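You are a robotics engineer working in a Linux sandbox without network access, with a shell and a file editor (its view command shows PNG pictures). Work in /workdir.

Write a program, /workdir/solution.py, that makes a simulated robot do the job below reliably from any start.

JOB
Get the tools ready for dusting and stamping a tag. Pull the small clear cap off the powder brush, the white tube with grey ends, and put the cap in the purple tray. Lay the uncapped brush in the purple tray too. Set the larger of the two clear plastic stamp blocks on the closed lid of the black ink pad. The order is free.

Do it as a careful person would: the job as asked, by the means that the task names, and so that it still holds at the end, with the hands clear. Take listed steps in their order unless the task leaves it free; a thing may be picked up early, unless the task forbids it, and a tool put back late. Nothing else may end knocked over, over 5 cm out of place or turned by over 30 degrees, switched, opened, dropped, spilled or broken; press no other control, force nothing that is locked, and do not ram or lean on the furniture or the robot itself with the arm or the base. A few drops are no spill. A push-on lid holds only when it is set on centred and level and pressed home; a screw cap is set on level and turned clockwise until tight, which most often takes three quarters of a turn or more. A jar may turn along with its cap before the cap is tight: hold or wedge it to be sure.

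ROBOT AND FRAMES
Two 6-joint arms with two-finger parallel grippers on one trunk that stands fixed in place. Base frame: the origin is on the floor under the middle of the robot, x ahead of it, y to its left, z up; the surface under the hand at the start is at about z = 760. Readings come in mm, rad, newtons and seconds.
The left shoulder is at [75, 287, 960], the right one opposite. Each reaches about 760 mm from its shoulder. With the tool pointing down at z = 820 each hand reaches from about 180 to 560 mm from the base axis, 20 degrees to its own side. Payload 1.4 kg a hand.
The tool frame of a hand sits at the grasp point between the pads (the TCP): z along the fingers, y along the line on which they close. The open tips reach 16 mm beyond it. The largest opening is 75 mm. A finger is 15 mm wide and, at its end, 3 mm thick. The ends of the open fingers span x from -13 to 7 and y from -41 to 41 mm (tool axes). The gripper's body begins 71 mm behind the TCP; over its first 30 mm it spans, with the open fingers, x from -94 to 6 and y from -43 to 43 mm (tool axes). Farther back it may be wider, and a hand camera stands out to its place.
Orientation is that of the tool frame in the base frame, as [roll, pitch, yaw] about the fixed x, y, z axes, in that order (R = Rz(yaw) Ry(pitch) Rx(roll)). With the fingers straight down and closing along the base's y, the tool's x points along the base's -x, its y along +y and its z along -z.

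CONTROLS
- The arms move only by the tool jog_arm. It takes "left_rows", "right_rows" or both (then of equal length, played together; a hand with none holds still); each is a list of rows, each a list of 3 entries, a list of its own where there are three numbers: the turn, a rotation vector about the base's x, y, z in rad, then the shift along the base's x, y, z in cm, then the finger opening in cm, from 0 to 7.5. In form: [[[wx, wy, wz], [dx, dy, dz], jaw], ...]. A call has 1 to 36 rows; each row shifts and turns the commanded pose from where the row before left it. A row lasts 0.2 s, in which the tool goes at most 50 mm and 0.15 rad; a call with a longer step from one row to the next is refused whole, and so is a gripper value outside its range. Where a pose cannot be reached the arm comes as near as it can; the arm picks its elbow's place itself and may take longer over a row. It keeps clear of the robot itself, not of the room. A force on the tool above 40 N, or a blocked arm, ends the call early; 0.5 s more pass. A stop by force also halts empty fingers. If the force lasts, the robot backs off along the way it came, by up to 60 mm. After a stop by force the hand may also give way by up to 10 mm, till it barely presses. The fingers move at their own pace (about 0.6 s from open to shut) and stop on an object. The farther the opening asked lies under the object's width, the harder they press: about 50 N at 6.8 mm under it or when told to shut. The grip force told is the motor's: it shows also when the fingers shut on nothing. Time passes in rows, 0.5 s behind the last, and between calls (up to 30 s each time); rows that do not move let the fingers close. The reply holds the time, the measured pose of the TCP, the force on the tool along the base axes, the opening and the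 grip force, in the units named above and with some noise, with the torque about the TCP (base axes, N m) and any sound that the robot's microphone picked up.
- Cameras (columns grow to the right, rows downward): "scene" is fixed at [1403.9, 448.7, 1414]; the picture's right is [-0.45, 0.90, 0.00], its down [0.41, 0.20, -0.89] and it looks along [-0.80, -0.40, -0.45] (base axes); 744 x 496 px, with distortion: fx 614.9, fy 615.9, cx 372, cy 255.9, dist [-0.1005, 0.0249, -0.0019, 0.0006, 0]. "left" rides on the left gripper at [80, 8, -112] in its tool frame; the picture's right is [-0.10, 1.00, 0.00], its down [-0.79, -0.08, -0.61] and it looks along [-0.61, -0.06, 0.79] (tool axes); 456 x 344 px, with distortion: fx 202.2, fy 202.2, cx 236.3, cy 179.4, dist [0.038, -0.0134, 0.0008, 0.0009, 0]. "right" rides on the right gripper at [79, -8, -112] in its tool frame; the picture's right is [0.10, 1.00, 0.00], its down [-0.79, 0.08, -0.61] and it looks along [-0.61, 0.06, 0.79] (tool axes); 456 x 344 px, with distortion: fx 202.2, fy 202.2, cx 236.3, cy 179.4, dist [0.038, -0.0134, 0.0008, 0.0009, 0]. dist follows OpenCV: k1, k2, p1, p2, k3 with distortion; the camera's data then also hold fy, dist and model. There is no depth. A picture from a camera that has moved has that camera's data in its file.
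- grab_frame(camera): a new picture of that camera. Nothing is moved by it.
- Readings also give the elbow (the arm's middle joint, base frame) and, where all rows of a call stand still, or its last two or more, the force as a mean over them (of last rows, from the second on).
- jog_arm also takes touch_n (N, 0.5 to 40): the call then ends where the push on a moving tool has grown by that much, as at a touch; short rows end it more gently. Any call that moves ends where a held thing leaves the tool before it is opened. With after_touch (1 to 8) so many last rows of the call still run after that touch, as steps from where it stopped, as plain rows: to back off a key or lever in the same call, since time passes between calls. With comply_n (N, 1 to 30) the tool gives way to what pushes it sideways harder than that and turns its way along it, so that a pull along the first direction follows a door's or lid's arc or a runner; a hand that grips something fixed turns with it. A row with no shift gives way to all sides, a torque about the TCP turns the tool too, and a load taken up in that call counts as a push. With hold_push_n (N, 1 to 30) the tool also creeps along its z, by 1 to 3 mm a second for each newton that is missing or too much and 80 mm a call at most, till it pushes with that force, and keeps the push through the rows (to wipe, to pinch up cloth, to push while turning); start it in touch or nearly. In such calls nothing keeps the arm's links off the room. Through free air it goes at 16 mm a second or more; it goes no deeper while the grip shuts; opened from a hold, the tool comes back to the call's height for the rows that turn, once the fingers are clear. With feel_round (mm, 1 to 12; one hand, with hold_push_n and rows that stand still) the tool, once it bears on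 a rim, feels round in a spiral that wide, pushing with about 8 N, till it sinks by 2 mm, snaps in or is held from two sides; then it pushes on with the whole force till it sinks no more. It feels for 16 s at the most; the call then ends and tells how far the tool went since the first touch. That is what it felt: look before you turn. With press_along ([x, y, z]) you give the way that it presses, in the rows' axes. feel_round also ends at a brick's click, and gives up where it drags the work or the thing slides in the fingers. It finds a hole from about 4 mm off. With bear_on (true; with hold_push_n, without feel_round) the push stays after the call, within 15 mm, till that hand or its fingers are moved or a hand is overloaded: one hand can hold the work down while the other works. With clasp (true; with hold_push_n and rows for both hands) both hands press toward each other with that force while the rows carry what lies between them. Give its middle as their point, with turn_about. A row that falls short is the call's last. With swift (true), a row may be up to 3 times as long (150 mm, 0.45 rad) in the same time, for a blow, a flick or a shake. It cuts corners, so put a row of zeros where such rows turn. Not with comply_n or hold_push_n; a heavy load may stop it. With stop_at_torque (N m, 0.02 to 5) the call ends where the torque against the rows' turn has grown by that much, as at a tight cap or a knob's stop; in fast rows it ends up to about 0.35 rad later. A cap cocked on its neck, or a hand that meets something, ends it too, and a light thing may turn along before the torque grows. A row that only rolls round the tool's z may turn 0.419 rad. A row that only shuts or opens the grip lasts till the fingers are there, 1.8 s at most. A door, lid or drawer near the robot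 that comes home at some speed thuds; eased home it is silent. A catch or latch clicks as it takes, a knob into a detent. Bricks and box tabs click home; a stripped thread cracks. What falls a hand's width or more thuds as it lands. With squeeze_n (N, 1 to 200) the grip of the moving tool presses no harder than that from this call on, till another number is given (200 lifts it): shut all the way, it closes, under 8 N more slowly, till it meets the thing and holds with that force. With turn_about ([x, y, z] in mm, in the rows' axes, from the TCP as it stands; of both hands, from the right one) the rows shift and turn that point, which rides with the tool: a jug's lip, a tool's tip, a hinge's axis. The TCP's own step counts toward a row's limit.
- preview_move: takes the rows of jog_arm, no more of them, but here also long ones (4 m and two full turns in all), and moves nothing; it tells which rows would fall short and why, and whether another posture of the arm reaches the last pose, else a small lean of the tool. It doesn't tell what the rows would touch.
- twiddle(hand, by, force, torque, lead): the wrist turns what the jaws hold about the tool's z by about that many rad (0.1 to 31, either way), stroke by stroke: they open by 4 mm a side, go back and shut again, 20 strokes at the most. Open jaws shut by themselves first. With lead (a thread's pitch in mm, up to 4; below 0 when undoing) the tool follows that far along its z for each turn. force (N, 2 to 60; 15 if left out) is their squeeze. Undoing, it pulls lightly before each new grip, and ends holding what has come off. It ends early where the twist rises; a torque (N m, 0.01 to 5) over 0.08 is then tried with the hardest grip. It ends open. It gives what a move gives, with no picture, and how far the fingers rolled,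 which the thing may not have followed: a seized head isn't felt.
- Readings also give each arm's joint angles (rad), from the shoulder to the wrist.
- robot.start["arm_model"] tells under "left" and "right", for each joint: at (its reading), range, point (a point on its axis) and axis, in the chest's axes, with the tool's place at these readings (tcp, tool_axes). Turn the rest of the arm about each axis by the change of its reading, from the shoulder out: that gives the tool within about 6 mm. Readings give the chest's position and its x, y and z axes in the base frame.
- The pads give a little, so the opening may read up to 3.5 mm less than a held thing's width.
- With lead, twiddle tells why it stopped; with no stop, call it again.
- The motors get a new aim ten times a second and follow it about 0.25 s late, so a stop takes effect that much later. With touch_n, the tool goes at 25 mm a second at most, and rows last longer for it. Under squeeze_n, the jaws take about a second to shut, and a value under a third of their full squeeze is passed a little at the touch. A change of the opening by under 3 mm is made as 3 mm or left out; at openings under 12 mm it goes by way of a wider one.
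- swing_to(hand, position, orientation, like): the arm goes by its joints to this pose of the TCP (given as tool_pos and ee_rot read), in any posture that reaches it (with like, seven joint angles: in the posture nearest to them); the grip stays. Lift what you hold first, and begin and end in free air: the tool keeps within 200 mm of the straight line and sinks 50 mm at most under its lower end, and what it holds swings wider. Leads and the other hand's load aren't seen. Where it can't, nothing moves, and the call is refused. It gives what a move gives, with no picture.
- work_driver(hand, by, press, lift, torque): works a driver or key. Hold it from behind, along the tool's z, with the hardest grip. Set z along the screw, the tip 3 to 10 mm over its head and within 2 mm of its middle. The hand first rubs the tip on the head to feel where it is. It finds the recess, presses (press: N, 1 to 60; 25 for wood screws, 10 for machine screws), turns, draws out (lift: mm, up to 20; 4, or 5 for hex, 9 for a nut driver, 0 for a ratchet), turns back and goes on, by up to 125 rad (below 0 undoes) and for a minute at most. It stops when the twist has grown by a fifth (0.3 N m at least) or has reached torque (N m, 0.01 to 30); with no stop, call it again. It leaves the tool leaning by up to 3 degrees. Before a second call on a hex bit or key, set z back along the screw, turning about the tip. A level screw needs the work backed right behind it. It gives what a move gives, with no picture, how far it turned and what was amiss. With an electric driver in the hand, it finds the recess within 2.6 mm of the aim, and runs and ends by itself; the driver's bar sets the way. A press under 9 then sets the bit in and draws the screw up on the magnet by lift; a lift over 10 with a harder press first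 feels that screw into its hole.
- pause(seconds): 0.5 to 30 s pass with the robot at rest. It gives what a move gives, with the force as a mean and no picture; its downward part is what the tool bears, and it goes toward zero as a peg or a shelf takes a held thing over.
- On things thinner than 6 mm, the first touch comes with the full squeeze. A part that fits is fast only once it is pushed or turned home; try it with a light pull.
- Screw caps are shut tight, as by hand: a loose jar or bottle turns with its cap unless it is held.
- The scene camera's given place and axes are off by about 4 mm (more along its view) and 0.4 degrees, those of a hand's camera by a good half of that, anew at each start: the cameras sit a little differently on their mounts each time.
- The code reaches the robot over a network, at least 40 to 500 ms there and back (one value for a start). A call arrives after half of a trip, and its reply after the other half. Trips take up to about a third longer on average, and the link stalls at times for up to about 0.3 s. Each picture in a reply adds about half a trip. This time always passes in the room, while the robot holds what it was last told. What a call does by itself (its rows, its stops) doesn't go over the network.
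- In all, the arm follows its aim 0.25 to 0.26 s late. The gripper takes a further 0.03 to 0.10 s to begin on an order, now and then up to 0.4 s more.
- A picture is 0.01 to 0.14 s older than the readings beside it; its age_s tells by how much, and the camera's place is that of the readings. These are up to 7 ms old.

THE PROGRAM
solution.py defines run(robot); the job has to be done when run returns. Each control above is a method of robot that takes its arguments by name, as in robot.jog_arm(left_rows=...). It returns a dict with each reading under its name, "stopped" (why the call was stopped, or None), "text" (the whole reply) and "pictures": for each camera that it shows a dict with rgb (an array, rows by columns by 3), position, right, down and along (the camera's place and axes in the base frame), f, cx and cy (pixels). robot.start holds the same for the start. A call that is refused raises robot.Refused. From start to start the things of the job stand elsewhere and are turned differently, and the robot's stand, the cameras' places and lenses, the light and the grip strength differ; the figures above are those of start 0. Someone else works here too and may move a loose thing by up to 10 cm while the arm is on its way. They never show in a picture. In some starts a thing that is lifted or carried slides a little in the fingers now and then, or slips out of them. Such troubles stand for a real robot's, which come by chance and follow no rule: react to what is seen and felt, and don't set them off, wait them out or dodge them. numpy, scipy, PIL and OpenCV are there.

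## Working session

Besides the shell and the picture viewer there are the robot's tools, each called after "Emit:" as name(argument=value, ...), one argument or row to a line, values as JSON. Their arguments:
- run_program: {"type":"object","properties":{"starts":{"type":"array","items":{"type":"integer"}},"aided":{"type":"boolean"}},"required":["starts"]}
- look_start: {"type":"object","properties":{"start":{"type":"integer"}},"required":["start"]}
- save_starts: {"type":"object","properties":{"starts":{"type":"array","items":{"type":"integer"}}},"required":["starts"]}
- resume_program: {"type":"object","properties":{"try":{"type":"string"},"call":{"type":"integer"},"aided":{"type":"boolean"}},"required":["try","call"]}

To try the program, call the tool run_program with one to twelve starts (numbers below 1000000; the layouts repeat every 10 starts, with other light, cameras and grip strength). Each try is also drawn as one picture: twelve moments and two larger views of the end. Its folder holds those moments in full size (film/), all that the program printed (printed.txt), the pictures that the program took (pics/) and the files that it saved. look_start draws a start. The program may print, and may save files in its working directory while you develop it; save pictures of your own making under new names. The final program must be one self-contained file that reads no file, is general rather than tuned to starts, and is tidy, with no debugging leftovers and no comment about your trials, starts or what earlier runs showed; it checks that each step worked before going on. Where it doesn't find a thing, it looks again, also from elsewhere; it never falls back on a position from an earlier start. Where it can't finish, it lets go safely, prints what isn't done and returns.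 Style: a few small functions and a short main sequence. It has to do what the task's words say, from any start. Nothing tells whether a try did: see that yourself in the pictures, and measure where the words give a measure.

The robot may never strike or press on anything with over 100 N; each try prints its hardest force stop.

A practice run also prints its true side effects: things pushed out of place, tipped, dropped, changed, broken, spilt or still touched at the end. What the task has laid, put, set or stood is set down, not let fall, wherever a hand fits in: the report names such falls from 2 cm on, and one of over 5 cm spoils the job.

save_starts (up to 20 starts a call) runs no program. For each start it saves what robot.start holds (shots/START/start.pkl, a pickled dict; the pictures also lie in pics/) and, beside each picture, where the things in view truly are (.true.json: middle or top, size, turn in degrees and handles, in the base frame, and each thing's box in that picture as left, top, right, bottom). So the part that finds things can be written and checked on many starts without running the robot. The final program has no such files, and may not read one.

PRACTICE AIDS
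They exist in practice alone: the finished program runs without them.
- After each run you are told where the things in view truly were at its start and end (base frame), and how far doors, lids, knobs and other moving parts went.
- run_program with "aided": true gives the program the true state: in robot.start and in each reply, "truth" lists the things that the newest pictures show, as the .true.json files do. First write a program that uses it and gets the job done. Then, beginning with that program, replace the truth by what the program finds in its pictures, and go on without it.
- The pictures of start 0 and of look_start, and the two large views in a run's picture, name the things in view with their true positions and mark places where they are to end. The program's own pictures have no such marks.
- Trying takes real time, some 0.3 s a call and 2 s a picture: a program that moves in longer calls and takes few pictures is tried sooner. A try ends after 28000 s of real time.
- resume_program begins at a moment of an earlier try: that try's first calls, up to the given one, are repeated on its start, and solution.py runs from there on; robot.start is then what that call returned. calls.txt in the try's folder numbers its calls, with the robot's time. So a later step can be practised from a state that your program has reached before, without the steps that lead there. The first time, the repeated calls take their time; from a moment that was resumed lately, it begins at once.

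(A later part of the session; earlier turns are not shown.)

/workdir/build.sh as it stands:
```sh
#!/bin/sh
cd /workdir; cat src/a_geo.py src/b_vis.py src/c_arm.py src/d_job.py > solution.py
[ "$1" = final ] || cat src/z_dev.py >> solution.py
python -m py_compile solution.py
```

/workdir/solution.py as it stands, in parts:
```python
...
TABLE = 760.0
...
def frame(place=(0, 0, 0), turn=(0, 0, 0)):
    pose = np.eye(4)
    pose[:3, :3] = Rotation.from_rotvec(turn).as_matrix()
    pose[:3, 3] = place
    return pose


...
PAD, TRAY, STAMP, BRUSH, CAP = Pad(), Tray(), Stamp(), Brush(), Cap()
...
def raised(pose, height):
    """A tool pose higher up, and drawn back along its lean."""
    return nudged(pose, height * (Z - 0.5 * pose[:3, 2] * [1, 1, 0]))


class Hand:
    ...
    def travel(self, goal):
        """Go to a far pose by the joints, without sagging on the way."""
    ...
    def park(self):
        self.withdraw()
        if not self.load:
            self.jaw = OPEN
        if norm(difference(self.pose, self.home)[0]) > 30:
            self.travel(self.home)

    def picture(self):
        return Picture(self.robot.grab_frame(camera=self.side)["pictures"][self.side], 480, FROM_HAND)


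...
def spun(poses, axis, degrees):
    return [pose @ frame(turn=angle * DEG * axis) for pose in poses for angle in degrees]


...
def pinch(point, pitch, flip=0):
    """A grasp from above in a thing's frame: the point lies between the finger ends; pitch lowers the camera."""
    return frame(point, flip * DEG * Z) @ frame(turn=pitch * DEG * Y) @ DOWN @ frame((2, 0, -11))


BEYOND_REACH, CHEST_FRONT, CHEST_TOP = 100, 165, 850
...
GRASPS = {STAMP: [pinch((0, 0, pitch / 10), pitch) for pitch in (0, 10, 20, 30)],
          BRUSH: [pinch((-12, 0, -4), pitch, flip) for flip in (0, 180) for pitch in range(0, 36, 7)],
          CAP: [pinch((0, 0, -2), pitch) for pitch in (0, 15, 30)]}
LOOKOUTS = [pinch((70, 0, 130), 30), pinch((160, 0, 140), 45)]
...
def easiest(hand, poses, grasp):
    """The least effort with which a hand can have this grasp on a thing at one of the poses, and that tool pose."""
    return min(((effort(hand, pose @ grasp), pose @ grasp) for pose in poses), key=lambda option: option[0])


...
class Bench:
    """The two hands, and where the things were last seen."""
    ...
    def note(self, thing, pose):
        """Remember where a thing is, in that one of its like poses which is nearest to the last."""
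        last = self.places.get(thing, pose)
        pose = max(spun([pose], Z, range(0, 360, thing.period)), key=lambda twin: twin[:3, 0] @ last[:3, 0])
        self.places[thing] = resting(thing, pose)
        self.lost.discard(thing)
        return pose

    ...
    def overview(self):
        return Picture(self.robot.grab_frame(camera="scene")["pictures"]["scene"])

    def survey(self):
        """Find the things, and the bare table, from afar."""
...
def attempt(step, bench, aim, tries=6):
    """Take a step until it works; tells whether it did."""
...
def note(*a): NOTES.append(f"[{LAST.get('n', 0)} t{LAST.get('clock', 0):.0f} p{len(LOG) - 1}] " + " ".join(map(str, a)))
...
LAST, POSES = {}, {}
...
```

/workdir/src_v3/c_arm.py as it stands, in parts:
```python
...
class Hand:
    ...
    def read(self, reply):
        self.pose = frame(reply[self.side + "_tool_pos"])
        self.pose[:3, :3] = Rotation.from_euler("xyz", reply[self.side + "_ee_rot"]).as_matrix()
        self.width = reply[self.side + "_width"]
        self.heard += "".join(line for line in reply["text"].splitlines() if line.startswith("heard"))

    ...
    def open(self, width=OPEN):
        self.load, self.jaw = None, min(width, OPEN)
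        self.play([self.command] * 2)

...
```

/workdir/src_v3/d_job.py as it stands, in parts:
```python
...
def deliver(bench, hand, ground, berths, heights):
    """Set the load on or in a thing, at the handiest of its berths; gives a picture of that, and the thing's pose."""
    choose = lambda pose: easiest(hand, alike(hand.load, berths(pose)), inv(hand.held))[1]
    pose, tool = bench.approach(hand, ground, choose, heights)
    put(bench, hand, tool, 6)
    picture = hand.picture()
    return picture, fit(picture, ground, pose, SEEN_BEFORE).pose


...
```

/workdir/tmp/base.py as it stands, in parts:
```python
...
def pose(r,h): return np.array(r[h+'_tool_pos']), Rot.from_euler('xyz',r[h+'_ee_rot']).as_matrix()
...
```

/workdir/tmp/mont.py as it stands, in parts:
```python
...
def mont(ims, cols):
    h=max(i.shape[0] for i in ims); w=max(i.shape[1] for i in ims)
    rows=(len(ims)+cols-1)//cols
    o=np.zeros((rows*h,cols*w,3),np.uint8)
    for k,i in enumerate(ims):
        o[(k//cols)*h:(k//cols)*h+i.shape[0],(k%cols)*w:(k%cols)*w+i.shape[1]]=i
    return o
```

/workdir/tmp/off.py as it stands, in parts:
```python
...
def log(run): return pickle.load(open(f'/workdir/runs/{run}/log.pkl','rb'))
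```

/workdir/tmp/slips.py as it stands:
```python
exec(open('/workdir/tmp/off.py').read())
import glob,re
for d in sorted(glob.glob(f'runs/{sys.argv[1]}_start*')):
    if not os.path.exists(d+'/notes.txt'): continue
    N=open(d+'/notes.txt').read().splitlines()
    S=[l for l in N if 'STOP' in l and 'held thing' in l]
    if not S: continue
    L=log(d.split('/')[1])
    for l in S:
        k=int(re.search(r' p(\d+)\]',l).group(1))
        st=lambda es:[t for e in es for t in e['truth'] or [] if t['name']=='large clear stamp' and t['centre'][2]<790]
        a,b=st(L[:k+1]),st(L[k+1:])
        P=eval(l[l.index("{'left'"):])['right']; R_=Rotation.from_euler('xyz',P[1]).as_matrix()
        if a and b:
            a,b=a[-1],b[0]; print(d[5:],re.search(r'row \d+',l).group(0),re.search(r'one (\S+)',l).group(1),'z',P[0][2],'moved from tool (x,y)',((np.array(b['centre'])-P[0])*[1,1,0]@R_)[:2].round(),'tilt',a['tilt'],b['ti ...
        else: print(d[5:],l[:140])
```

```bash
cd /workdir && sed -i 's/    put(bench, hand, tool, 6)/    put(bench, hand, tool, 9)/' src/d_job.py && ./build.sh && cat tmp/off.py tmp/show.py tmp/sumr.py && ls runs | tail -30
```

```text
import sys, pickle, os; sys.path.insert(0,'/workdir/tmp')
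exec(open('/workdir/src/a_geo.py').read()+open('/workdir/src/b_vis.py').read()+open('/workdir/src/c_arm.py').read()+open('/workdir/src/d_job.py').read())
np.set_printoptions(precision=2, suppress=True, linewidth=160)
class R: start=pickle.load(open('/workdir/shots/0/start.pkl','rb'))
left,right=Hand(R,'left'),Hand(R,'right')
from mont import mont
def draw(p,items,k=1,crop=None,txt=''):
    im=cv2.cvtColor(p.data['rgb'],cv2.COLOR_RGB2BGR)
    if crop is None: x0=y0=0
    else:
        x0,y0=[int(max(0,min(c-crop/2,m-crop))) for c,m in zip(p.project(items[0][1][:3,3]),im.shape[1::-1])]; im=im[y0:y0+crop,x0:x0+crop]
    im=cv2.resize(im,None,fx=k,fy=k,interpolation=cv2.INTER_CUBIC)
    for (th,pose),col in zip(items,[(0,0,255),(0,200,0),(255,0,0),(0,200,255)]):
        pts=np.concatenate([e_.points for e_ in th.edges(apply(inv(pose),p.eye))])
        for u in p.project(apply(pose,pts)): cv2.circle(im,(int(round((u[0]-x0+.5)*k-.5)),int(round((u[1]-y0+.5)*k-.5))),int(k>2),col,-1)
    cv2.putText(im,txt,(3,12),0,0.45,(0,0,255),1)
    return im
def log(run): return pickle.load(open(f'/workdir/runs/{run}/log.pkl','rb'))
"""python tmp/show.py RUN first last [cols] [out] : pictures of a run with the last fit of each thing drawn"""
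import sys, pickle, os; sys.path.insert(0,'/workdir/tmp')
exec(open('/workdir/src/a_geo.py').read()+open('/workdir/src/b_vis.py').read())
from mont import mont
L=pickle.load(open(f'/workdir/runs/{sys.argv[1]}/log.pkl','rb'))
idx=eval(sys.argv[2]) if len(sys.argv)>2 else range(len(L))
cols=int(sys.argv[3]) if len(sys.argv)>3 else 4
sc=float(sys.argv[5]) if len(sys.argv)>5 else 1
ims=[]
for i in idx:
    e=L[i]; p=Picture(e['data']); im=cv2.cvtColor(e['data']['rgb'],cv2.COLOR_RGB2BGR)
    k=sc*456/im.shape[1] if len(idx)>1 else sc
    im=cv2.resize(im,None,fx=k,fy=k,interpolation=cv2.INTER_CUBIC)
    best={}
    for n,g,pose,s in e.get('result',e['fits']):
        if pose is not None: best[n]=(pose,s)
    txt=f"{i} {e['cam']} {e['tag'][-28:]}"
    for j,(n,(pose,s)) in enumerate(best.items()):
        th=globals()[n]()
        pts=np.concatenate([e_.points for e_ in th.edges(apply(inv(pose),p.eye))])
        for u in p.project(apply(pose,pts)): cv2.circle(im,(int(round((u[0]+.5)*k-.5)),int(round((u[1]+.5)*k-.5))),0,(0,0,255),-1)
        cv2.putText(im,f"{n} {s:.2f}",(3,28+14*j),0,0.45,(0,0,255),1)
    cv2.putText(im,txt,(3,12),0,0.45,(255,0,0),1)
    ims.append(im)
out=sys.argv[4] if len(sys.argv)>4 else 'm0'
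cv2.imwrite(f'/workdir/tmp/{out}.png',mont(ims,cols)); print(len(L))
"""python tmp/sumr.py NNN : the notable lines of each run's notes"""
import sys,glob,re
for d in sorted(glob.glob(f'/workdir/runs/{sys.argv[1]}_start*'),key=lambda d:int(d.split('start')[-1])):
    N=open(d+'/notes.txt').read().splitlines(); print('==',d.split('/')[-1],N[-1].split(']')[0])
    for l in N:
        m=re.search(r'(search|refit) \w+ .* (\d\.\d\d) ?(\[.*\])?',l)
        big=m and m.group(3) and max(abs(float(x)) for x in m.group(3).strip('[]').split())>(38 if 'refit left' in l else 28 if 'search' in l else 8)
        if 'STOP' in l: print('  ',re.sub(r'; the commanded pose.*? one','',l)[:130], re.findall(r"\(\[([^\]]*)\], \[[^\]]*\], ([\d.]+)",l))
        elif ('SETBACK' in l and 'stopped' not in l) or 'thud' in l or big or (m and float(m.group(2))<float(sys.argv[2] if len(sys.argv)>2 else .55)): print('  ',l[:150])
    print('   grips',[l.split()[-1] for l in N if ' grip ' in l],'touch',[(l.split()[-1].strip('[]'),max(float(x) for x in re.findall(r', (-?[\d.]+)\)',l))) for l in N if ' touch ' in l])
005_start0
006_start0
007_start0
008_start0
008_start1
008_start2
009_start0
010_start1
011_start11
011_start12
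011_start13
011_start14
011_start15
011_start16
011_start17
011_start18
012_start7
013_start7
014_start4
015_start4
016_start11
016_start12
016_start17
016_start18
017_start7
018_start12
018_start13
018_start17
018_start2
018_start24
```

Emit:
run_program(
  starts=[1,7,12,17],
  aided=true,
)

```text
start 1: the program ran to its end; ended at 243 s after 143 calls; force stops 0; side effects: none; picture: runs/019_start1/film.png
truly, at the start (base frame, mm): anti-static powder brush middle [542.0, -137.0, 776.0], turned -143.0 degrees; powder tray top [682.0, 103.0, 763.0], turned 21.0 degrees; large clear stamp middle [257.0, -128.0, 766.0], turned -96.0 degrees; ink pad lid middle [361.0, -191.0, 772.0], turned -135.0 degrees; gel pen middle [233.0, -621.0, 764.0], turned -137.0 degrees; gel pen middle [296.0, -704.0, 764.0], turned -128.0 degrees; card strip middle [106.0, -672.0, 760.0], turned -132.0 degrees; card strip middle [152.0, -718.0, 760.0], turned -137.0 degrees; heat tool cord middle [470.0, -616.0, 768.0]; watermark ink pad middle [361.0, -191.0, 767.0], turned -135.0 degrees; tweezer arm middle [560.0, -485.0, 768.0], turned to -0.0 degrees (shut 0.0, open 4.0); cross-lock tweezers middle [577.0, -493.0, 770.0], turned -51.0 degrees; punch lever middle [318.0, -855.0, 818.0], turned to -0.0 degrees (shut 0.0, open 18.0); circle punch middle [317.0, -854.0, 785.0], turned 135.0 degrees; heat tool middle [610.0, -397.0, 792.0], turned -35.0 degrees; heat tool switch middle [602.0, -357.0, 792.0], turned to -0.0 degrees (shut 0.0, open -22.0)
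truly, at the end (base frame, mm): anti-static powder brush middle [701.0, 73.0, 779.0], turned -69.0 degrees; powder tray top [684.0, 102.0, 763.0], turned 22.0 degrees; large clear stamp middle [358.0, -191.0, 784.0], turned -92.0 degrees; ink pad lid middle [361.0, -191.0, 772.0], turned -135.0 degrees; watermark ink pad middle [361.0, -191.0, 767.0], turned -135.0 degrees; gel pen middle [233.0, -621.0, 764.0], turned -137.0 degrees; heat tool cord middle [470.0, -616.0, 768.0]; tweezer arm middle [560.0, -485.0, 768.0], turned to -0.0 degrees (shut 0.0, open 4.0); cross-lock tweezers middle [577.0, -493.0, 770.0], turned -51.0 degrees; heat tool middle [610.0, -397.0, 792.0], turned -35.0 degrees; heat tool switch middle [602.0, -357.0, 792.0], turned to -0.0 degrees (shut 0.0, open -22.0); gel pen middle [296.0, -704.0, 764.0], turned -128.0 degrees; card strip middle [106.0, -672.0, 760.0], turned -132.0 degrees; card strip middle [152.0, -718.0, 760.0], turned -137.0 degrees; wire stand middle [663.0, -435.0, 773.0], turned to -0.0 degrees (shut 0.0, open 62.0)
truly, parts that move: tweezer arm turns from 0 (shut) to 4 (open) degrees: -0 at the start, -0 to -0 on the way, -0 at the end; punch lever turns from 0 (shut) to 18 (open) degrees: -0 at the start, -0 to -0 on the way, -0 at the end; heat tool switch turns from 0 (shut) to -22 (open) degrees: -0 at the start, -0 to -0 on the way, -0 at the end; wire stand turns from 0 (shut) to 62 (open) degrees: -0 at the start, -0 to -0 on the way, -0 at the end; right powder box latch turns from 0 (shut) to 100 (open) degrees: -0 at the start, -0 to -0 on the way, -0 at the end; left powder box latch turns from 0 (shut) to 100 (open) degrees: -0 at the start, -0 to -0 on the way, -0 at the end

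start 7: the program ran to its end; ended at 249 s after 152 calls; force stops 0; side effects: none; picture: runs/019_start7/film.png
truly, at the start (base frame, mm): anti-static powder brush middle [507.0, -173.0, 776.0], turned -143.0 degrees; powder tray top [655.0, 92.0, 763.0], turned -116.0 degrees; large clear stamp middle [237.0, -139.0, 766.0], turned 121.0 degrees; ink pad lid middle [325.0, -226.0, 772.0], turned -135.0 degrees; watermark ink pad middle [325.0, -226.0, 767.0], turned -135.0 degrees; brush cap middle [529.0, -222.0, 774.0], turned -143.0 degrees; heat tool switch middle [566.0, -392.0, 792.0], turned to -0.0 degrees (shut 0.0, open -22.0); heat tool middle [575.0, -432.0, 792.0], turned -35.0 degrees; powder tray middle [655.0, 92.0, 770.0], turned -116.0 degrees; cross-lock tweezers middle [542.0, -528.0, 770.0], turned -51.0 degrees; tweezer arm middle [525.0, -520.0, 768.0], turned to -0.0 degrees (shut 0.0, open 4.0); right powder box latch middle [747.0, -274.0, 811.0], turned to -0.0 degrees (shut 0.0, open 100.0); wire stand middle [628.0, -470.0, 773.0], turned to -0.0 degrees (shut 0.0, open 62.0); craft mat middle [707.0, -354.0, 761.0], turned -135.0 degrees
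truly, at the end (base frame, mm): anti-static powder brush middle [679.0, 85.0, 779.0], turned -56.0 degrees; powder tray top [655.0, 92.0, 763.0], turned -116.0 degrees; large clear stamp middle [320.0, -227.0, 784.0], turned 120.0 degrees; ink pad lid middle [327.0, -226.0, 772.0], turned -135.0 degrees; watermark ink pad middle [327.0, -226.0, 767.0], turned -135.0 degrees; heat tool switch middle [566.0, -392.0, 792.0], turned to -0.0 degrees (shut 0.0, open -22.0); heat tool middle [575.0, -432.0, 792.0], turned -35.0 degrees; gel pen middle [197.0, -656.0, 764.0], turned -137.0 degrees; heat tool cord middle [434.0, -651.0, 768.0]; wire stand middle [628.0, -470.0, 773.0], turned to -0.0 degrees (shut 0.0, open 62.0); gel pen middle [261.0, -740.0, 764.0], turned -128.0 degrees; card strip middle [71.0, -707.0, 760.0], turned -132.0 degrees; card strip middle [117.0, -753.0, 760.0], turned -137.0 degrees
truly, parts that move: heat tool switch turns from 0 (shut) to -22 (open) degrees: -0 at the start, -0 to -0 on the way, -0 at the end; tweezer arm turns from 0 (shut) to 4 (open) degrees: -0 at the start, -0 to -0 on the way, -0 at the end; right powder box latch turns from 0 (shut) to 100 (open) degrees: -0 at the start, -0 to -0 on the way, -0 at the end; wire stand turns from 0 (shut) to 62 (open) degrees: -0 at the start, -0 to -0 on the way, -0 at the end; left powder box latch turns from 0 (shut) to 100 (open) degrees: -0 at the start, -0 to -0 on the way, -0 at the end

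start 12: the program ran to its end; ended at 244 s after 158 calls; force stops 0; side effects: none; picture: runs/019_start12/film.png
truly, at the start (base frame, mm): anti-static powder brush middle [542.0, -137.0, 776.0], turned -143.0 degrees; powder tray top [636.0, 232.0, 763.0], turned 42.0 degrees; large clear stamp middle [397.0, -76.0, 766.0], turned 100.0 degrees; ink pad lid middle [361.0, -191.0, 772.0], turned -135.0 degrees; gel pen middle [233.0, -621.0, 764.0], turned -137.0 degrees; gel pen middle [296.0, -704.0, 764.0], turned -128.0 degrees; heat tool cord middle [470.0, -616.0, 768.0]; card strip middle [106.0, -672.0, 760.0], turned -132.0 degrees; card strip middle [152.0, -718.0, 760.0], turned -137.0 degrees; watermark ink pad middle [361.0, -191.0, 767.0], turned -135.0 degrees; tweezer arm middle [560.0, -485.0, 768.0], turned to -0.0 degrees (shut 0.0, open 4.0); cross-lock tweezers middle [577.0, -493.0, 770.0], turned -51.0 degrees; heat tool middle [610.0, -397.0, 792.0], turned -35.0 degrees; heat tool switch middle [602.0, -357.0, 792.0], turned to -0.0 degrees (shut 0.0, open -22.0); punch lever middle [318.0, -855.0, 818.0], turned to -0.0 degrees (shut 0.0, open 18.0); circle punch middle [317.0, -854.0, 785.0], turned 135.0 degrees
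truly, at the end (base frame, mm): anti-static powder brush middle [654.0, 222.0, 779.0], turned 125.0 degrees; powder tray top [636.0, 231.0, 763.0], turned 42.0 degrees; large clear stamp middle [358.0, -193.0, 784.0], turned 99.0 degrees; ink pad lid middle [361.0, -191.0, 772.0], turned -135.0 degrees; watermark ink pad middle [361.0, -191.0, 767.0], turned -135.0 degrees; gel pen middle [233.0, -621.0, 764.0], turned -137.0 degrees; tweezer arm middle [560.0, -485.0, 768.0], turned to -0.0 degrees (shut 0.0, open 4.0); heat tool cord middle [470.0, -616.0, 768.0]; cross-lock tweezers middle [577.0, -493.0, 770.0], turned -51.0 degrees; heat tool middle [610.0, -397.0, 792.0], turned -35.0 degrees; heat tool switch middle [602.0, -357.0, 792.0], turned to -0.0 degrees (shut 0.0, open -22.0); gel pen middle [296.0, -704.0, 764.0], turned -128.0 degrees; card strip middle [106.0, -672.0, 760.0], turned -132.0 degrees; brush cap middle [583.0, 209.0, 778.0], turned -31.0 degrees; card strip middle [152.0, -718.0, 760.0], turned -137.0 degrees; wire stand middle [663.0, -435.0, 773.0], turned to -0.0 degrees (shut 0.0, open 62.0)
truly, parts that move: tweezer arm turns from 0 (shut) to 4 (open) degrees: -0 at the start, -0 to -0 on the way, -0 at the end; heat tool switch turns from 0 (shut) to -22 (open) degrees: -0 at the start, -0 to -0 on the way, -0 at the end; punch lever turns from 0 (shut) to 18 (open) degrees: -0 at the start, -0 to -0 on the way, -0 at the end; wire stand turns from 0 (shut) to 62 (open) degrees: -0 at the start, -0 to -0 on the way, -0 at the end; right powder box latch turns from 0 (shut) to 100 (open) degrees: -0 at the start, -0 to -0 on the way, -0 at the end; left powder box latch turns from 0 (shut) to 100 (open) degrees: -0 at the start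, -0 to -0 on the way, -0 at the end

start 17: the program ran to its end; ended at 282 s after 186 calls; force stops 0; side effects: none; picture: runs/019_start17/film.png
truly, at the start (base frame, mm): anti-static powder brush middle [507.0, -172.0, 776.0], turned -143.0 degrees; powder tray top [655.0, 92.0, 763.0], turned -116.0 degrees; large clear stamp middle [237.0, -139.0, 766.0], turned 121.0 degrees; ink pad lid middle [325.0, -226.0, 772.0], turned -135.0 degrees; watermark ink pad middle [325.0, -226.0, 767.0], turned -135.0 degrees; brush cap middle [529.0, -222.0, 774.0], turned -143.0 degrees; heat tool switch middle [566.0, -392.0, 792.0], turned to -0.0 degrees (shut 0.0, open -22.0); heat tool middle [575.0, -432.0, 792.0], turned -35.0 degrees; cross-lock tweezers middle [542.0, -528.0, 770.0], turned -51.0 degrees; tweezer arm middle [525.0, -520.0, 768.0], turned to -0.0 degrees (shut 0.0, open 4.0); wire stand middle [628.0, -470.0, 773.0], turned to -0.0 degrees (shut 0.0, open 62.0); powder tray middle [655.0, 92.0, 770.0], turned -116.0 degrees
truly, at the end (base frame, mm): anti-static powder brush middle [675.0, 74.0, 779.0], turned -54.0 degrees; powder tray top [655.0, 92.0, 763.0], turned -116.0 degrees; large clear stamp middle [322.0, -213.0, 784.0], turned 114.0 degrees; ink pad lid middle [326.0, -227.0, 772.0], turned -135.0 degrees; watermark ink pad middle [326.0, -227.0, 767.0], turned -135.0 degrees; heat tool switch middle [566.0, -392.0, 792.0], turned to -0.0 degrees (shut 0.0, open -22.0); heat tool middle [575.0, -432.0, 792.0], turned -35.0 degrees; gel pen middle [198.0, -656.0, 764.0], turned -137.0 degrees; heat tool cord middle [434.0, -651.0, 768.0]; gel pen middle [261.0, -740.0, 764.0], turned -128.0 degrees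; wire stand middle [628.0, -470.0, 773.0], turned to -0.0 degrees (shut 0.0, open 62.0); card strip middle [71.0, -707.0, 760.0], turned -132.0 degrees; card strip middle [117.0, -753.0, 760.0], turned -137.0 degrees
truly, parts that move: heat tool switch turns from 0 (shut) to -22 (open) degrees: -0 at the start, -0 to -0 on the way, -0 at the end; tweezer arm turns from 0 (shut) to 4 (open) degrees: -0 at the start, -0 to -0 on the way, -0 at the end; wire stand turns from 0 (shut) to 62 (open) degrees: -0 at the start, -0 to -0 on the way, -0 at the end; right powder box latch turns from 0 (shut) to 100 (open) degrees: -0 at the start, -0 to -0 on the way, -0 at the end; left powder box latch turns from 0 (shut) to 100 (open) degrees: -0 at the start, -0 to -0 on the way, -0 at the end
Setback while trying to set the large stamp on the ink pad: the right hand stopped in row 9 (right hand): the held thing left the tool; the commanded pose is now the measured one
Setback while trying to set the large stamp on the ink pad: the large stamp is not where it was
Setback while trying to set the large stamp on the ink pad: the large stamp is not where it was
Setback while trying to set the large stamp on the ink pad: the large stamp is not where it was
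Setback while trying to set the large stamp on the ink pad: the large stamp is not where it was
Setback while trying to set the large stamp on the ink pad: the large stamp is not where it was
NOT DONE: set the large stamp on the ink pad
```

```bash
cd /workdir && python tmp/sumr.py 019; head -60 runs/019_start17/notes.txt | cut -c1-260; python tmp/slips.py 019
```

```text
== 019_start1 [142 t234 p26
   [120 t202 p22] search left brush [443. -31. 775.] 0.47 [ 2.7  4.  -0.1]
   [134 t224 p25] search left tray [697. 104. 777.] 0.48 [ 3.3  1.9 -1. ]
   grips ['59.7', '30.0', '20.5', '29.6'] touch [('', 9.0), ('4.2', 3.4), ('0.2', 4.9), ('16.9', 3.7)]
== 019_start7 [151 t241 p27
   [138 t225 p25] search left tray [657.  97. 770.] 0.53 [-18.3  17.3  -4.1]
   [142 t230 p26] search left tray [657.  95. 772.] 0.44 [ 0.6 -2.   2.4]
   grips ['59.7', '30.8', '20.1', '30.8'] touch [('1.2', 7.8), ('4.2', 2.6), ('-4.1', 6.0), ('', 4.7)]
== 019_start12 [157 t237 p26
   [123 t193 p21] search left brush [453. -20. 767.] 0.52 [1.1 1.5 2.9]
   [128 t199 p22] search left brush [453. -20. 762.] 0.47 [-0.5  0.2 -5.1]
   [144 t223 p25] search left tray [639. 234. 766.] 0.53 [ 0.8 -1.2  0.2]
   grips ['60.5', '31.0', '20.4', '30.5'] touch [('2.5', 3.3), ('', 5.2), ('-4.6', 3.1), ('3.1', 1.1)]
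== 019_start17 [185 t274 p36
   [24 t45 p4] STOP jog_arm stopped in row 9 (right hand): the held thing left the tool set_stamp/deliver/approach/travel {'left': ([ [('269.4, 379.7, 950.7', '75.1'), ('326.3, -228.4, 829.2', '16.8')]
   [33 t57 p6] search right large stamp None 0.00 
   [33 t57 p6] SETBACK the large stamp is not where it was set_stamp/fetch/pick/approach/see/miss
   [40 t72 p9] search right large stamp None 0.00 
   [40 t72 p9] SETBACK the large stamp is not where it was set_stamp/fetch/pick/approach/see/miss
   [45 t81 p11] search right large stamp None 0.00 
   [45 t81 p11] SETBACK the large stamp is not where it was set_stamp/fetch/pick/approach/see/miss
   [52 t96 p14] search right large stamp None 0.00 
   [52 t96 p14] SETBACK the large stamp is not where it was set_stamp/fetch/pick/approach/see/miss
   [57 t105 p16] search right large stamp None 0.00 
   [57 t105 p16] SETBACK the large stamp is not where it was set_stamp/fetch/pick/approach/see/miss
   [168 t258 p34] search left tray [658.  93. 771.] 0.42 [-1.   2.1 -2.9]
   [172 t262 p35] search left tray [658.  90. 772.] 0.41 [ 0.2 -2.5  1.2]
   grips ['60.0', '31.6', '19.7', '29.9'] touch [('1.1', 3.0), ('-6.2', 4.7), ('-3.5', 3.6)]
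[3 t8 p0] search scene large stamp [ 241. -143.  766.] 0.83 
[3 t8 p0] search scene ink pad [ 331. -224.  768.] 0.96 
[3 t8 p0] search scene brush [ 519. -156.  776.] 0.60 
[3 t8 p0] search scene tray [655.  89. 774.] 0.79 
[6 t16 p1] search right large stamp [ 240. -138.  759.] 0.74 [-0.5  4.7 -7.2]
[8 t22 p2] search right large stamp [ 244. -147.  761.] 0.71 [ 3.7 -9.   2.1]
[10 t28 p3] search right large stamp [ 241. -137.  763.] 0.88 [-2.9 10.1  1.1]
[12 t29 p4] search right large stamp [ 240. -136.  763.] 0.91 [-0.8  1.3  0.3]
[19 t35 p4] pregrip right lag [-1.8 -1.7 -1.6] strain 0.00 pitch/roll [ 1. -1.] in tool [-5.3 -0.1 15.6]
[21 t38 p4] grip right large stamp 60.0
[24 t45 p4] STOP jog_arm stopped in row 9 (right hand): the held thing left the tool; the commanded pose is now the measured one set_stamp/deliver/approach/travel {'left': ([269.4, 379.7, 950.7], [3.136, -0.002, -3.138], 75.1), 'right': ([326.3, -228.4, 829.2]
[24 t45 p4] SETBACK the right hand stopped in row 9 (right hand): the held thing left the tool; the commanded pose is now the measured one set_stamp/deliver/approach/travel
[30 t52 p5] search scene large stamp [ 294. -266.  767.] 0.85 
[33 t57 p6] search right large stamp None 0.00 
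[33 t57 p6] SETBACK the large stamp is not where it was set_stamp/fetch/pick/approach/see/miss
[35 t60 p7] search scene large stamp [ 295. -265.  767.] 0.79 
[37 t65 p8] search right large stamp [ 336. -168.  749.] 0.70 
[40 t72 p9] search right large stamp None 0.00 
[40 t72 p9] SETBACK the large stamp is not where it was set_stamp/fetch/pick/approach/see/miss
[42 t76 p10] search scene large stamp [ 294. -267.  767.] 0.94 
[45 t81 p11] search right large stamp None 0.00 
[45 t81 p11] SETBACK the large stamp is not where it was set_stamp/fetch/pick/approach/see/miss
[47 t85 p12] search scene large stamp [ 295. -267.  766.] 0.88 
[49 t90 p13] search right large stamp [ 326. -184.  760.] 0.66 
[52 t96 p14] search right large stamp None 0.00 
[52 t96 p14] SETBACK the large stamp is not where it was set_stamp/fetch/pick/approach/see/miss
[54 t100 p15] search scene large stamp [ 294. -265.  766.] 0.83 
[57 t105 p16] search right large stamp None 0.00 
[57 t105 p16] SETBACK the large stamp is not where it was set_stamp/fetch/pick/approach/see/miss
[61 t115 p17] search right brush [ 503. -169.  768.] 0.99 [-16.6 -13.6  -8.1]
[63 t118 p18] search right brush [ 503. -169.  768.] 0.96 [0.1 0.2 0.6]
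[65 t119 p19] search right brush [ 503. -168.  770.] 0.97 [-0.   1.3  1.5]
[70 t124 p19] pregrip right lag [2.9 1.3 6.5] strain 0.00 pitch/roll [-3.  1.] in tool [10.1 -0.2  7. ]
[72 t128 p19] grip right brush 31.6
[75 t130 p20] refit right brush 0.79 [ 0.4 -0.4 -0.4] 1 deg
[80 t142 p21] refit right brush 0.68 [ 1.3 -0.  -1.3] 1 deg
[82 t149 p22] refit left brush 0.89 [ 5.4 -5.3  8.1] 5 deg
[86 t153 p23] refit left brush 0.85 [ 2.1 -1.6  1.4] 1 deg
[88 t154 p24] refit left brush 0.84 [-2.  -2.6  0.1] 0 deg
[92 t157 p25] refit left brush 0.86 [1.3 1.1 0.4] 0 deg
[94 t159 p25] pregrip left lag [-2.1  1.1 -1.6] strain 0.00 pitch/roll [-72.   3.] in tool [-1.   0.8 10.7]
[96 t164 p25] grip left cap 19.7
[97 t167 p25] SOUND ['heard: pop']
[103 t177 p26] search left tray [659.  93. 776.] 0.66 [3.3 3.3 1.9]
[108 t182 p27] search left tray [658.  91. 777.] 0.58 [-0.2 -1.8  0.8]
[116 t190 p27] touch left [(3.0, 1.5), (4.2, -1.5), (1.2, 0.3), (2.1, 2.3), (0.7, 3.0), (1.1, 2.4)] lag 8.7 strain 0.11 [ 2.7 -1.8  1.1]
[125 t203 p29] refit right brush 0.68 [-0.   0.2  1.3] 1 deg
[138 t218 p29] touch right [(11.5, 2.4), (7.2, 1.8), (4.3, 0.9), (0.3, 0.2), (-2.0, -0.5), (-3.0, -0.4), (-6.1, 3.4), (-6.2, 4.7)] lag 8.6 strain 0.00 [ 0.1 -1.1 -6.2]
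[146 t234 p30] search left brush [428. -33. 773.] 0.90 [-2.1  2.9 -3.2]
[149 t236 p31] search left brush [428. -34. 772.] 0.85 [-0.  -0.3 -0.3]
[153 t239 p32] search left brush [428. -36. 771.] 0.84 [ 0.3 -2.9 -1.4]
[161 t247 p32] pregrip left lag [-2.2  1.8 -1.5] strain 0.00 pitch/roll [-19.  -4.] in tool [ 6.4  1.9 10.2]
[163 t250 p32] grip left brush 29.9
[166 t252 p33] refit left brush 0.74 [-0.8 -0.6 -5.8] 1 deg
[168 t258 p34] search left tray [658.  93. 771.] 0.42 [-1.   2.1 -2.9]
[172 t262 p35] search left tray [658.  90. 772.] 0.41 [ 0.2 -2.5  1.2]
[180 t270 p35] touch left [(8.6, 0.6), (3.0, 1.6), (2.7, 1.3), (0.4, 2.2), (-2.4, 1.5), (-3.5, 3.6)] lag 12.6 strain 0.16 [ 1.6 -3.  -3.5]
[185 t274 p36] search left brush [676.  71. 776.] 0.81 [ 4.  -9.5  0.3]
[185 t274 p36] ends [[53.0, -34.0, 8.0], [-56.0, -20.0, 2.0]]
019_start17 row 9 set_stamp/deliver/approach/travel z 829.2 moved from tool (x,y) [-8. 14.] tilt 0 0
```

View /workdir/runs/019_start17/film.png

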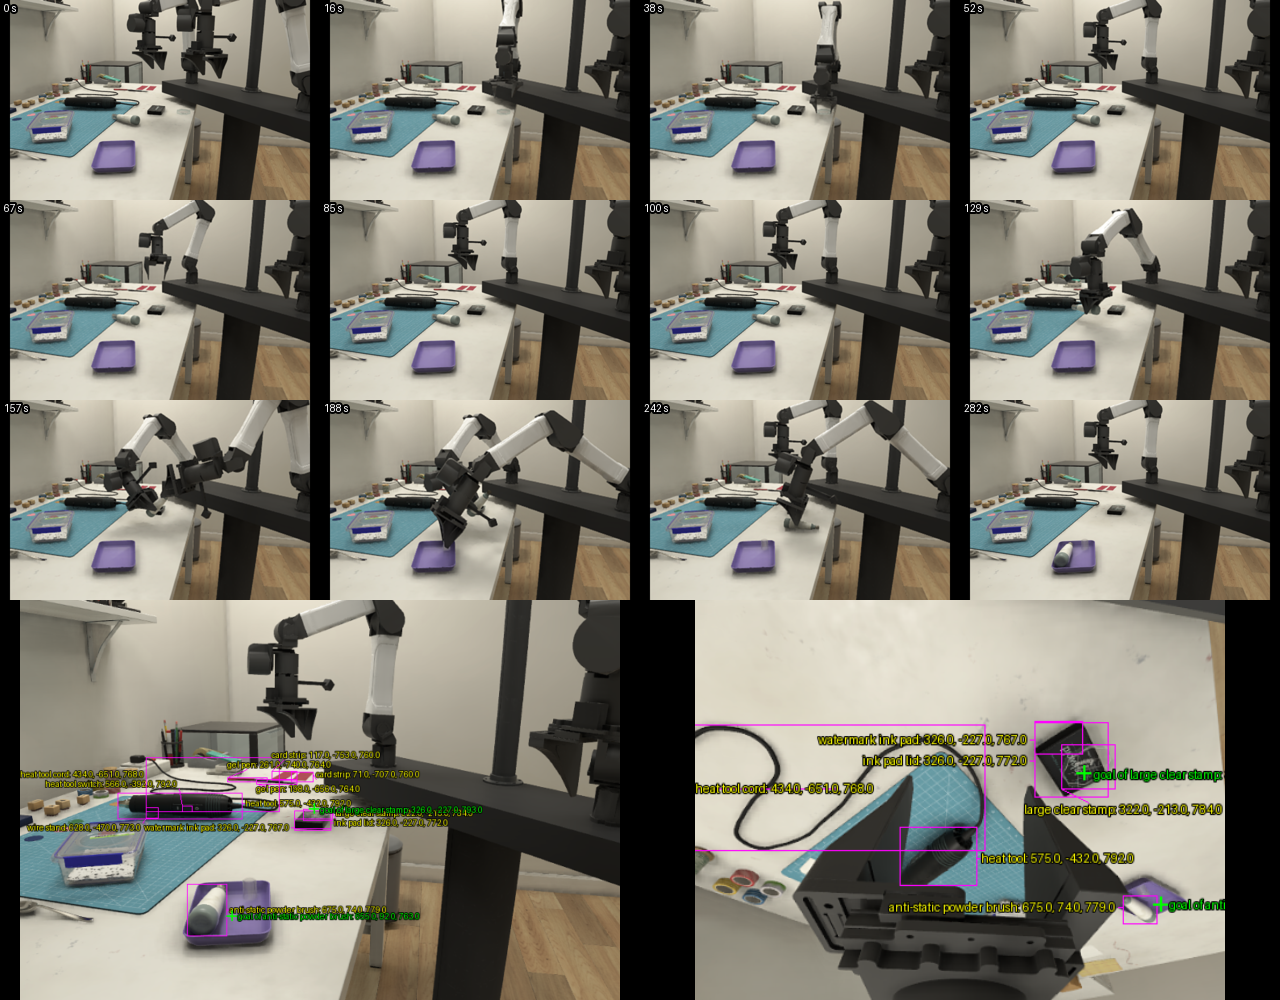

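```bash
cd /workdir && python - <<'E'
exec(open('tmp/off.py').read())
import json,glob
for f in glob.glob('shots/7/pics/*.true.json')[:3]:
    for t in json.load(open(f)) if isinstance(json.load(open(f)),list) else json.load(open(f)).get('things',[]):
        if any(k in str(t.get('name')) for k in ('cap','stamp')): print(t)
ims=[]
for r in ['019_start1','019_start7','019_start12','019_start17']:
    L=log(r)
    for i,e in enumerate(L):
        if e['tag'].endswith('stow_cap/deliver') or e['tag'].endswith('set_stamp/deliver') or (r=='019_start17' and i in(6,8)):
            ims.append(cv2.cvtColor(e['data']['rgb'],cv2.COLOR_RGB2BGR)); print(r,i,e['tag'],[t for t in e['truth'] if 'cap' in t['name']])
cv2.imwrite('tmp/m0.png',mont(ims,3))
E
```

```text
{'name': 'large clear stamp', 'centre': [237.0, -139.0, 766.0], 'size': [65.0, 65.0, 13.0], 'yaw': 121.0, 'tilt': 0, 'foot_top_z': [760.0, 773.0], 'box': [390, 240, 424, 257]}
{'name': 'brush cap', 'centre': [529.0, -222.0, 774.0], 'size': [22.0, 22.0, 28.0], 'yaw': -143.0, 'tilt': 93, 'foot_top_z': [760.0, 787.0], 'box': [245, 268, 261, 282]}
{'name': 'large clear stamp', 'centre': [237.0, -139.0, 766.0], 'size': [65.0, 65.0, 13.0], 'yaw': 121.0, 'tilt': 0, 'foot_top_z': [760.0, 773.0], 'box': [263, -2, 319, 29]}
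{'name': 'brush cap', 'centre': [529.0, -222.0, 774.0], 'size': [22.0, 22.0, 28.0], 'yaw': -143.0, 'tilt': 93, 'foot_top_z': [760.0, 787.0], 'box': [199, 179, 214, 193]}
{'name': 'large clear stamp', 'centre': [237.0, -139.0, 766.0], 'size': [65.0, 65.0, 13.0], 'yaw': 121.0, 'tilt': 0, 'foot_top_z': [760.0, 773.0], 'box': [24, 4, 83, 65]}
{'name': 'brush cap', 'centre': [529.0, -222.0, 774.0], 'size': [22.0, 22.0, 28.0], 'yaw': -143.0, 'tilt': 93, 'foot_top_z': [760.0, 787.0], 'box': [86, 199, 100, 209]}
019_start1 6 set_stamp/deliver [{'name': 'brush cap', 'centre': [565.0, -187.0, 774.0], 'size': [22.0, 22.0, 28.0], 'yaw': -143.0, 'tilt': 93, 'foot_top_z': [760.0, 787.0]}]
019_start1 18 stow_cap/deliver [{'name': 'brush cap', 'centre': [659.0, 105.0, 778.0], 'size': [22.0, 22.0, 28.0], 'yaw': -9.0, 'tilt': 0, 'foot_top_z': [764.0, 792.0]}]
019_start7 7 set_stamp/deliver [{'name': 'brush cap', 'centre': [529.0, -222.0, 774.0], 'size': [22.0, 22.0, 28.0], 'yaw': -143.0, 'tilt': 93, 'foot_top_z': [760.0, 787.0]}]
019_start7 19 stow_cap/deliver [{'name': 'brush cap', 'centre': [632.0, 47.0, 778.0], 'size': [22.0, 22.0, 28.0], 'yaw': -17.0, 'tilt': 0, 'foot_top_z': [764.0, 792.0]}]
019_start12 6 set_stamp/deliver [{'name': 'brush cap', 'centre': [565.0, -187.0, 774.0], 'size': [22.0, 22.0, 28.0], 'yaw': -143.0, 'tilt': 93, 'foot_top_z': [760.0, 787.0]}]
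019_start12 18 stow_cap/deliver [{'name': 'brush cap', 'centre': [584.0, 209.0, 778.0], 'size': [22.0, 22.0, 28.0], 'yaw': -32.0, 'tilt': 0, 'foot_top_z': [764.0, 792.0]}]
019_start17 6 set_stamp/fetch/pick/approach/see [{'name': 'brush cap', 'centre': [529.0, -222.0, 774.0], 'size': [22.0, 22.0, 28.0], 'yaw': -143.0, 'tilt': 93, 'foot_top_z': [760.0, 787.0]}]
019_start17 8 set_stamp/fetch/find/views [{'name': 'brush cap', 'centre': [529.0, -222.0, 774.0], 'size': [22.0, 22.0, 28.0], 'yaw': -143.0, 'tilt': 93, 'foot_top_z': [760.0, 787.0]}]
019_start17 28 stow_cap/deliver [{'name': 'brush cap', 'centre': [609.0, 51.0, 778.0], 'size': [22.0, 22.0, 28.0], 'yaw': -3.0, 'tilt': 0, 'foot_top_z': [764.0, 792.0]}]
```

View /workdir/tmp/m0.png

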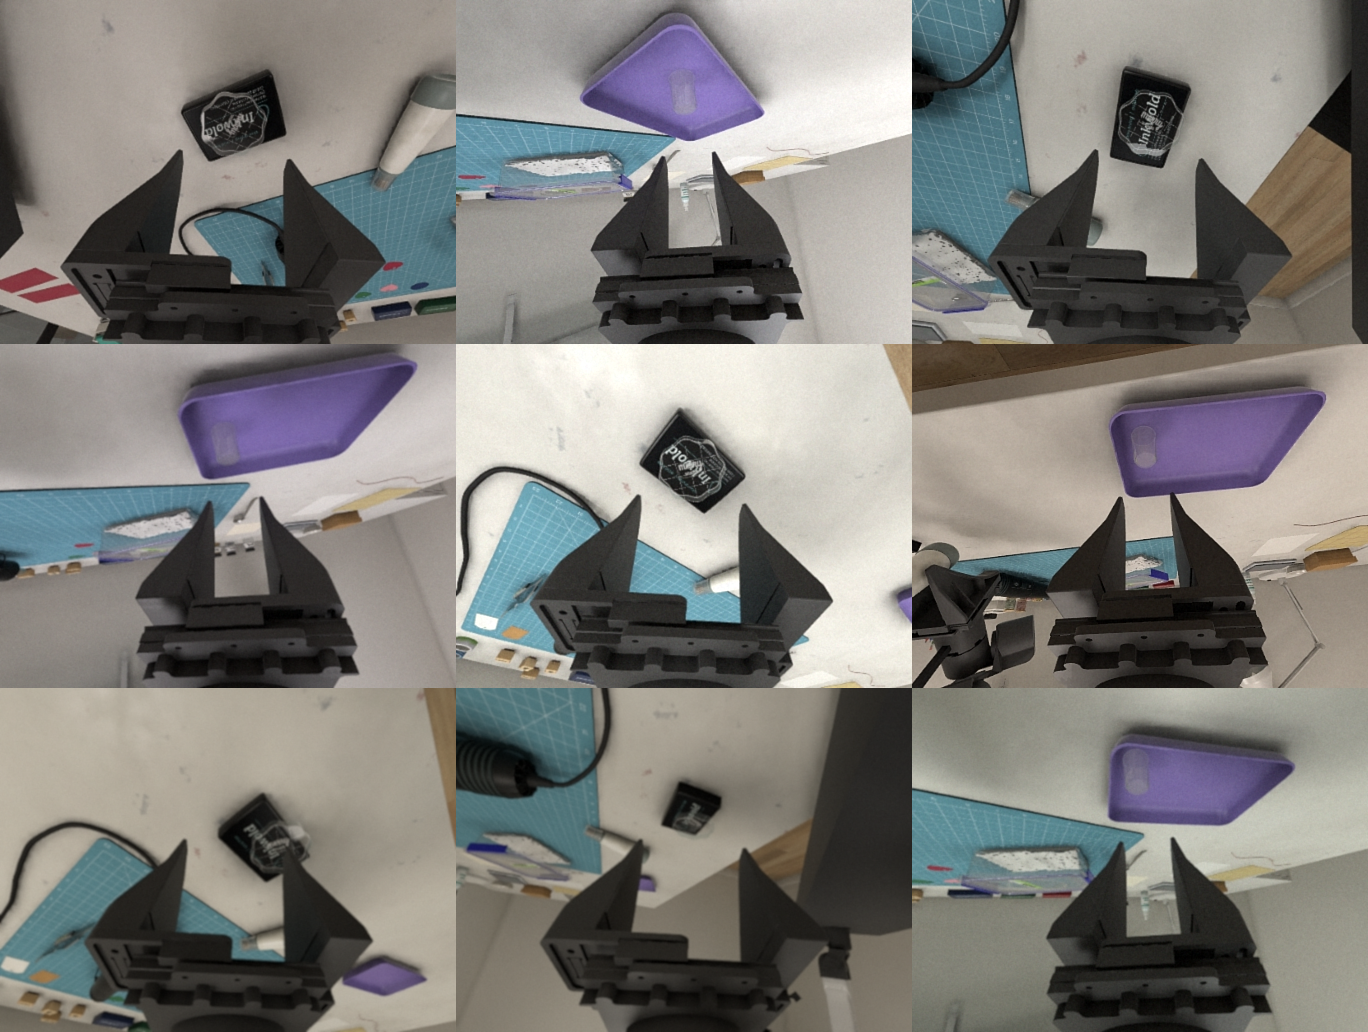

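```bash
cd /workdir && cat > tmp/z_cap.py <<'E'

def _probe(robot):
    bench = Bench(robot); bench.survey(); left, right = bench.hands
    attempt(uncap, bench, "uncap")
    right.park()
    rng = np.random.default_rng(int(robot.start["left_tool_pos"][0] * 10))
    if rng.random() < 0.5:
        left.travel(easiest(left, spun([frame([*left.pose[:2, 3] + [30, 40], 860])], Z, range(0, 360, 15)), GRASPS[CAP][2])[1])
    at = left.pose[:3, 3].copy(); left.open(); robot.pause(seconds=3)
    left.park()
    def cap():
        for t in LAST["truth"]:
            if t["name"] == "brush cap": note("cap", t["centre"], t["yaw"], t["tilt"], "from", at.round()); return np.array(t["centre"])
    bench.overview(); c = cap()
    c = at if c is None else c
    for k in range(5):
        ways = spun([frame([*(c[:2] + rng.uniform(-50, 50, 2)), TABLE])], Z, rng.uniform(0, 360, 24))
        cost, tool = easiest(left, ways, LOOKOUTS[k % 2])
        if cost < BEYOND_REACH:
            left.travel(tool); left.picture(); n = cap(); c = c if n is None else n
    for pitch in 0, 15, 30:
        cost, tool = easiest(left, spun([frame(c)], Z, rng.uniform(0, 360, 12)), pinch((0, 0, -2), pitch))
        if cost < BEYOND_REACH:
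            for h in 75, 45, 25:
                left.travel(raised(tool, h)); left.picture()
    left.park()
_run = _probe
E
./build.sh && cat tmp/z_cap.py >> solution.py
```

```text
(no output)
```

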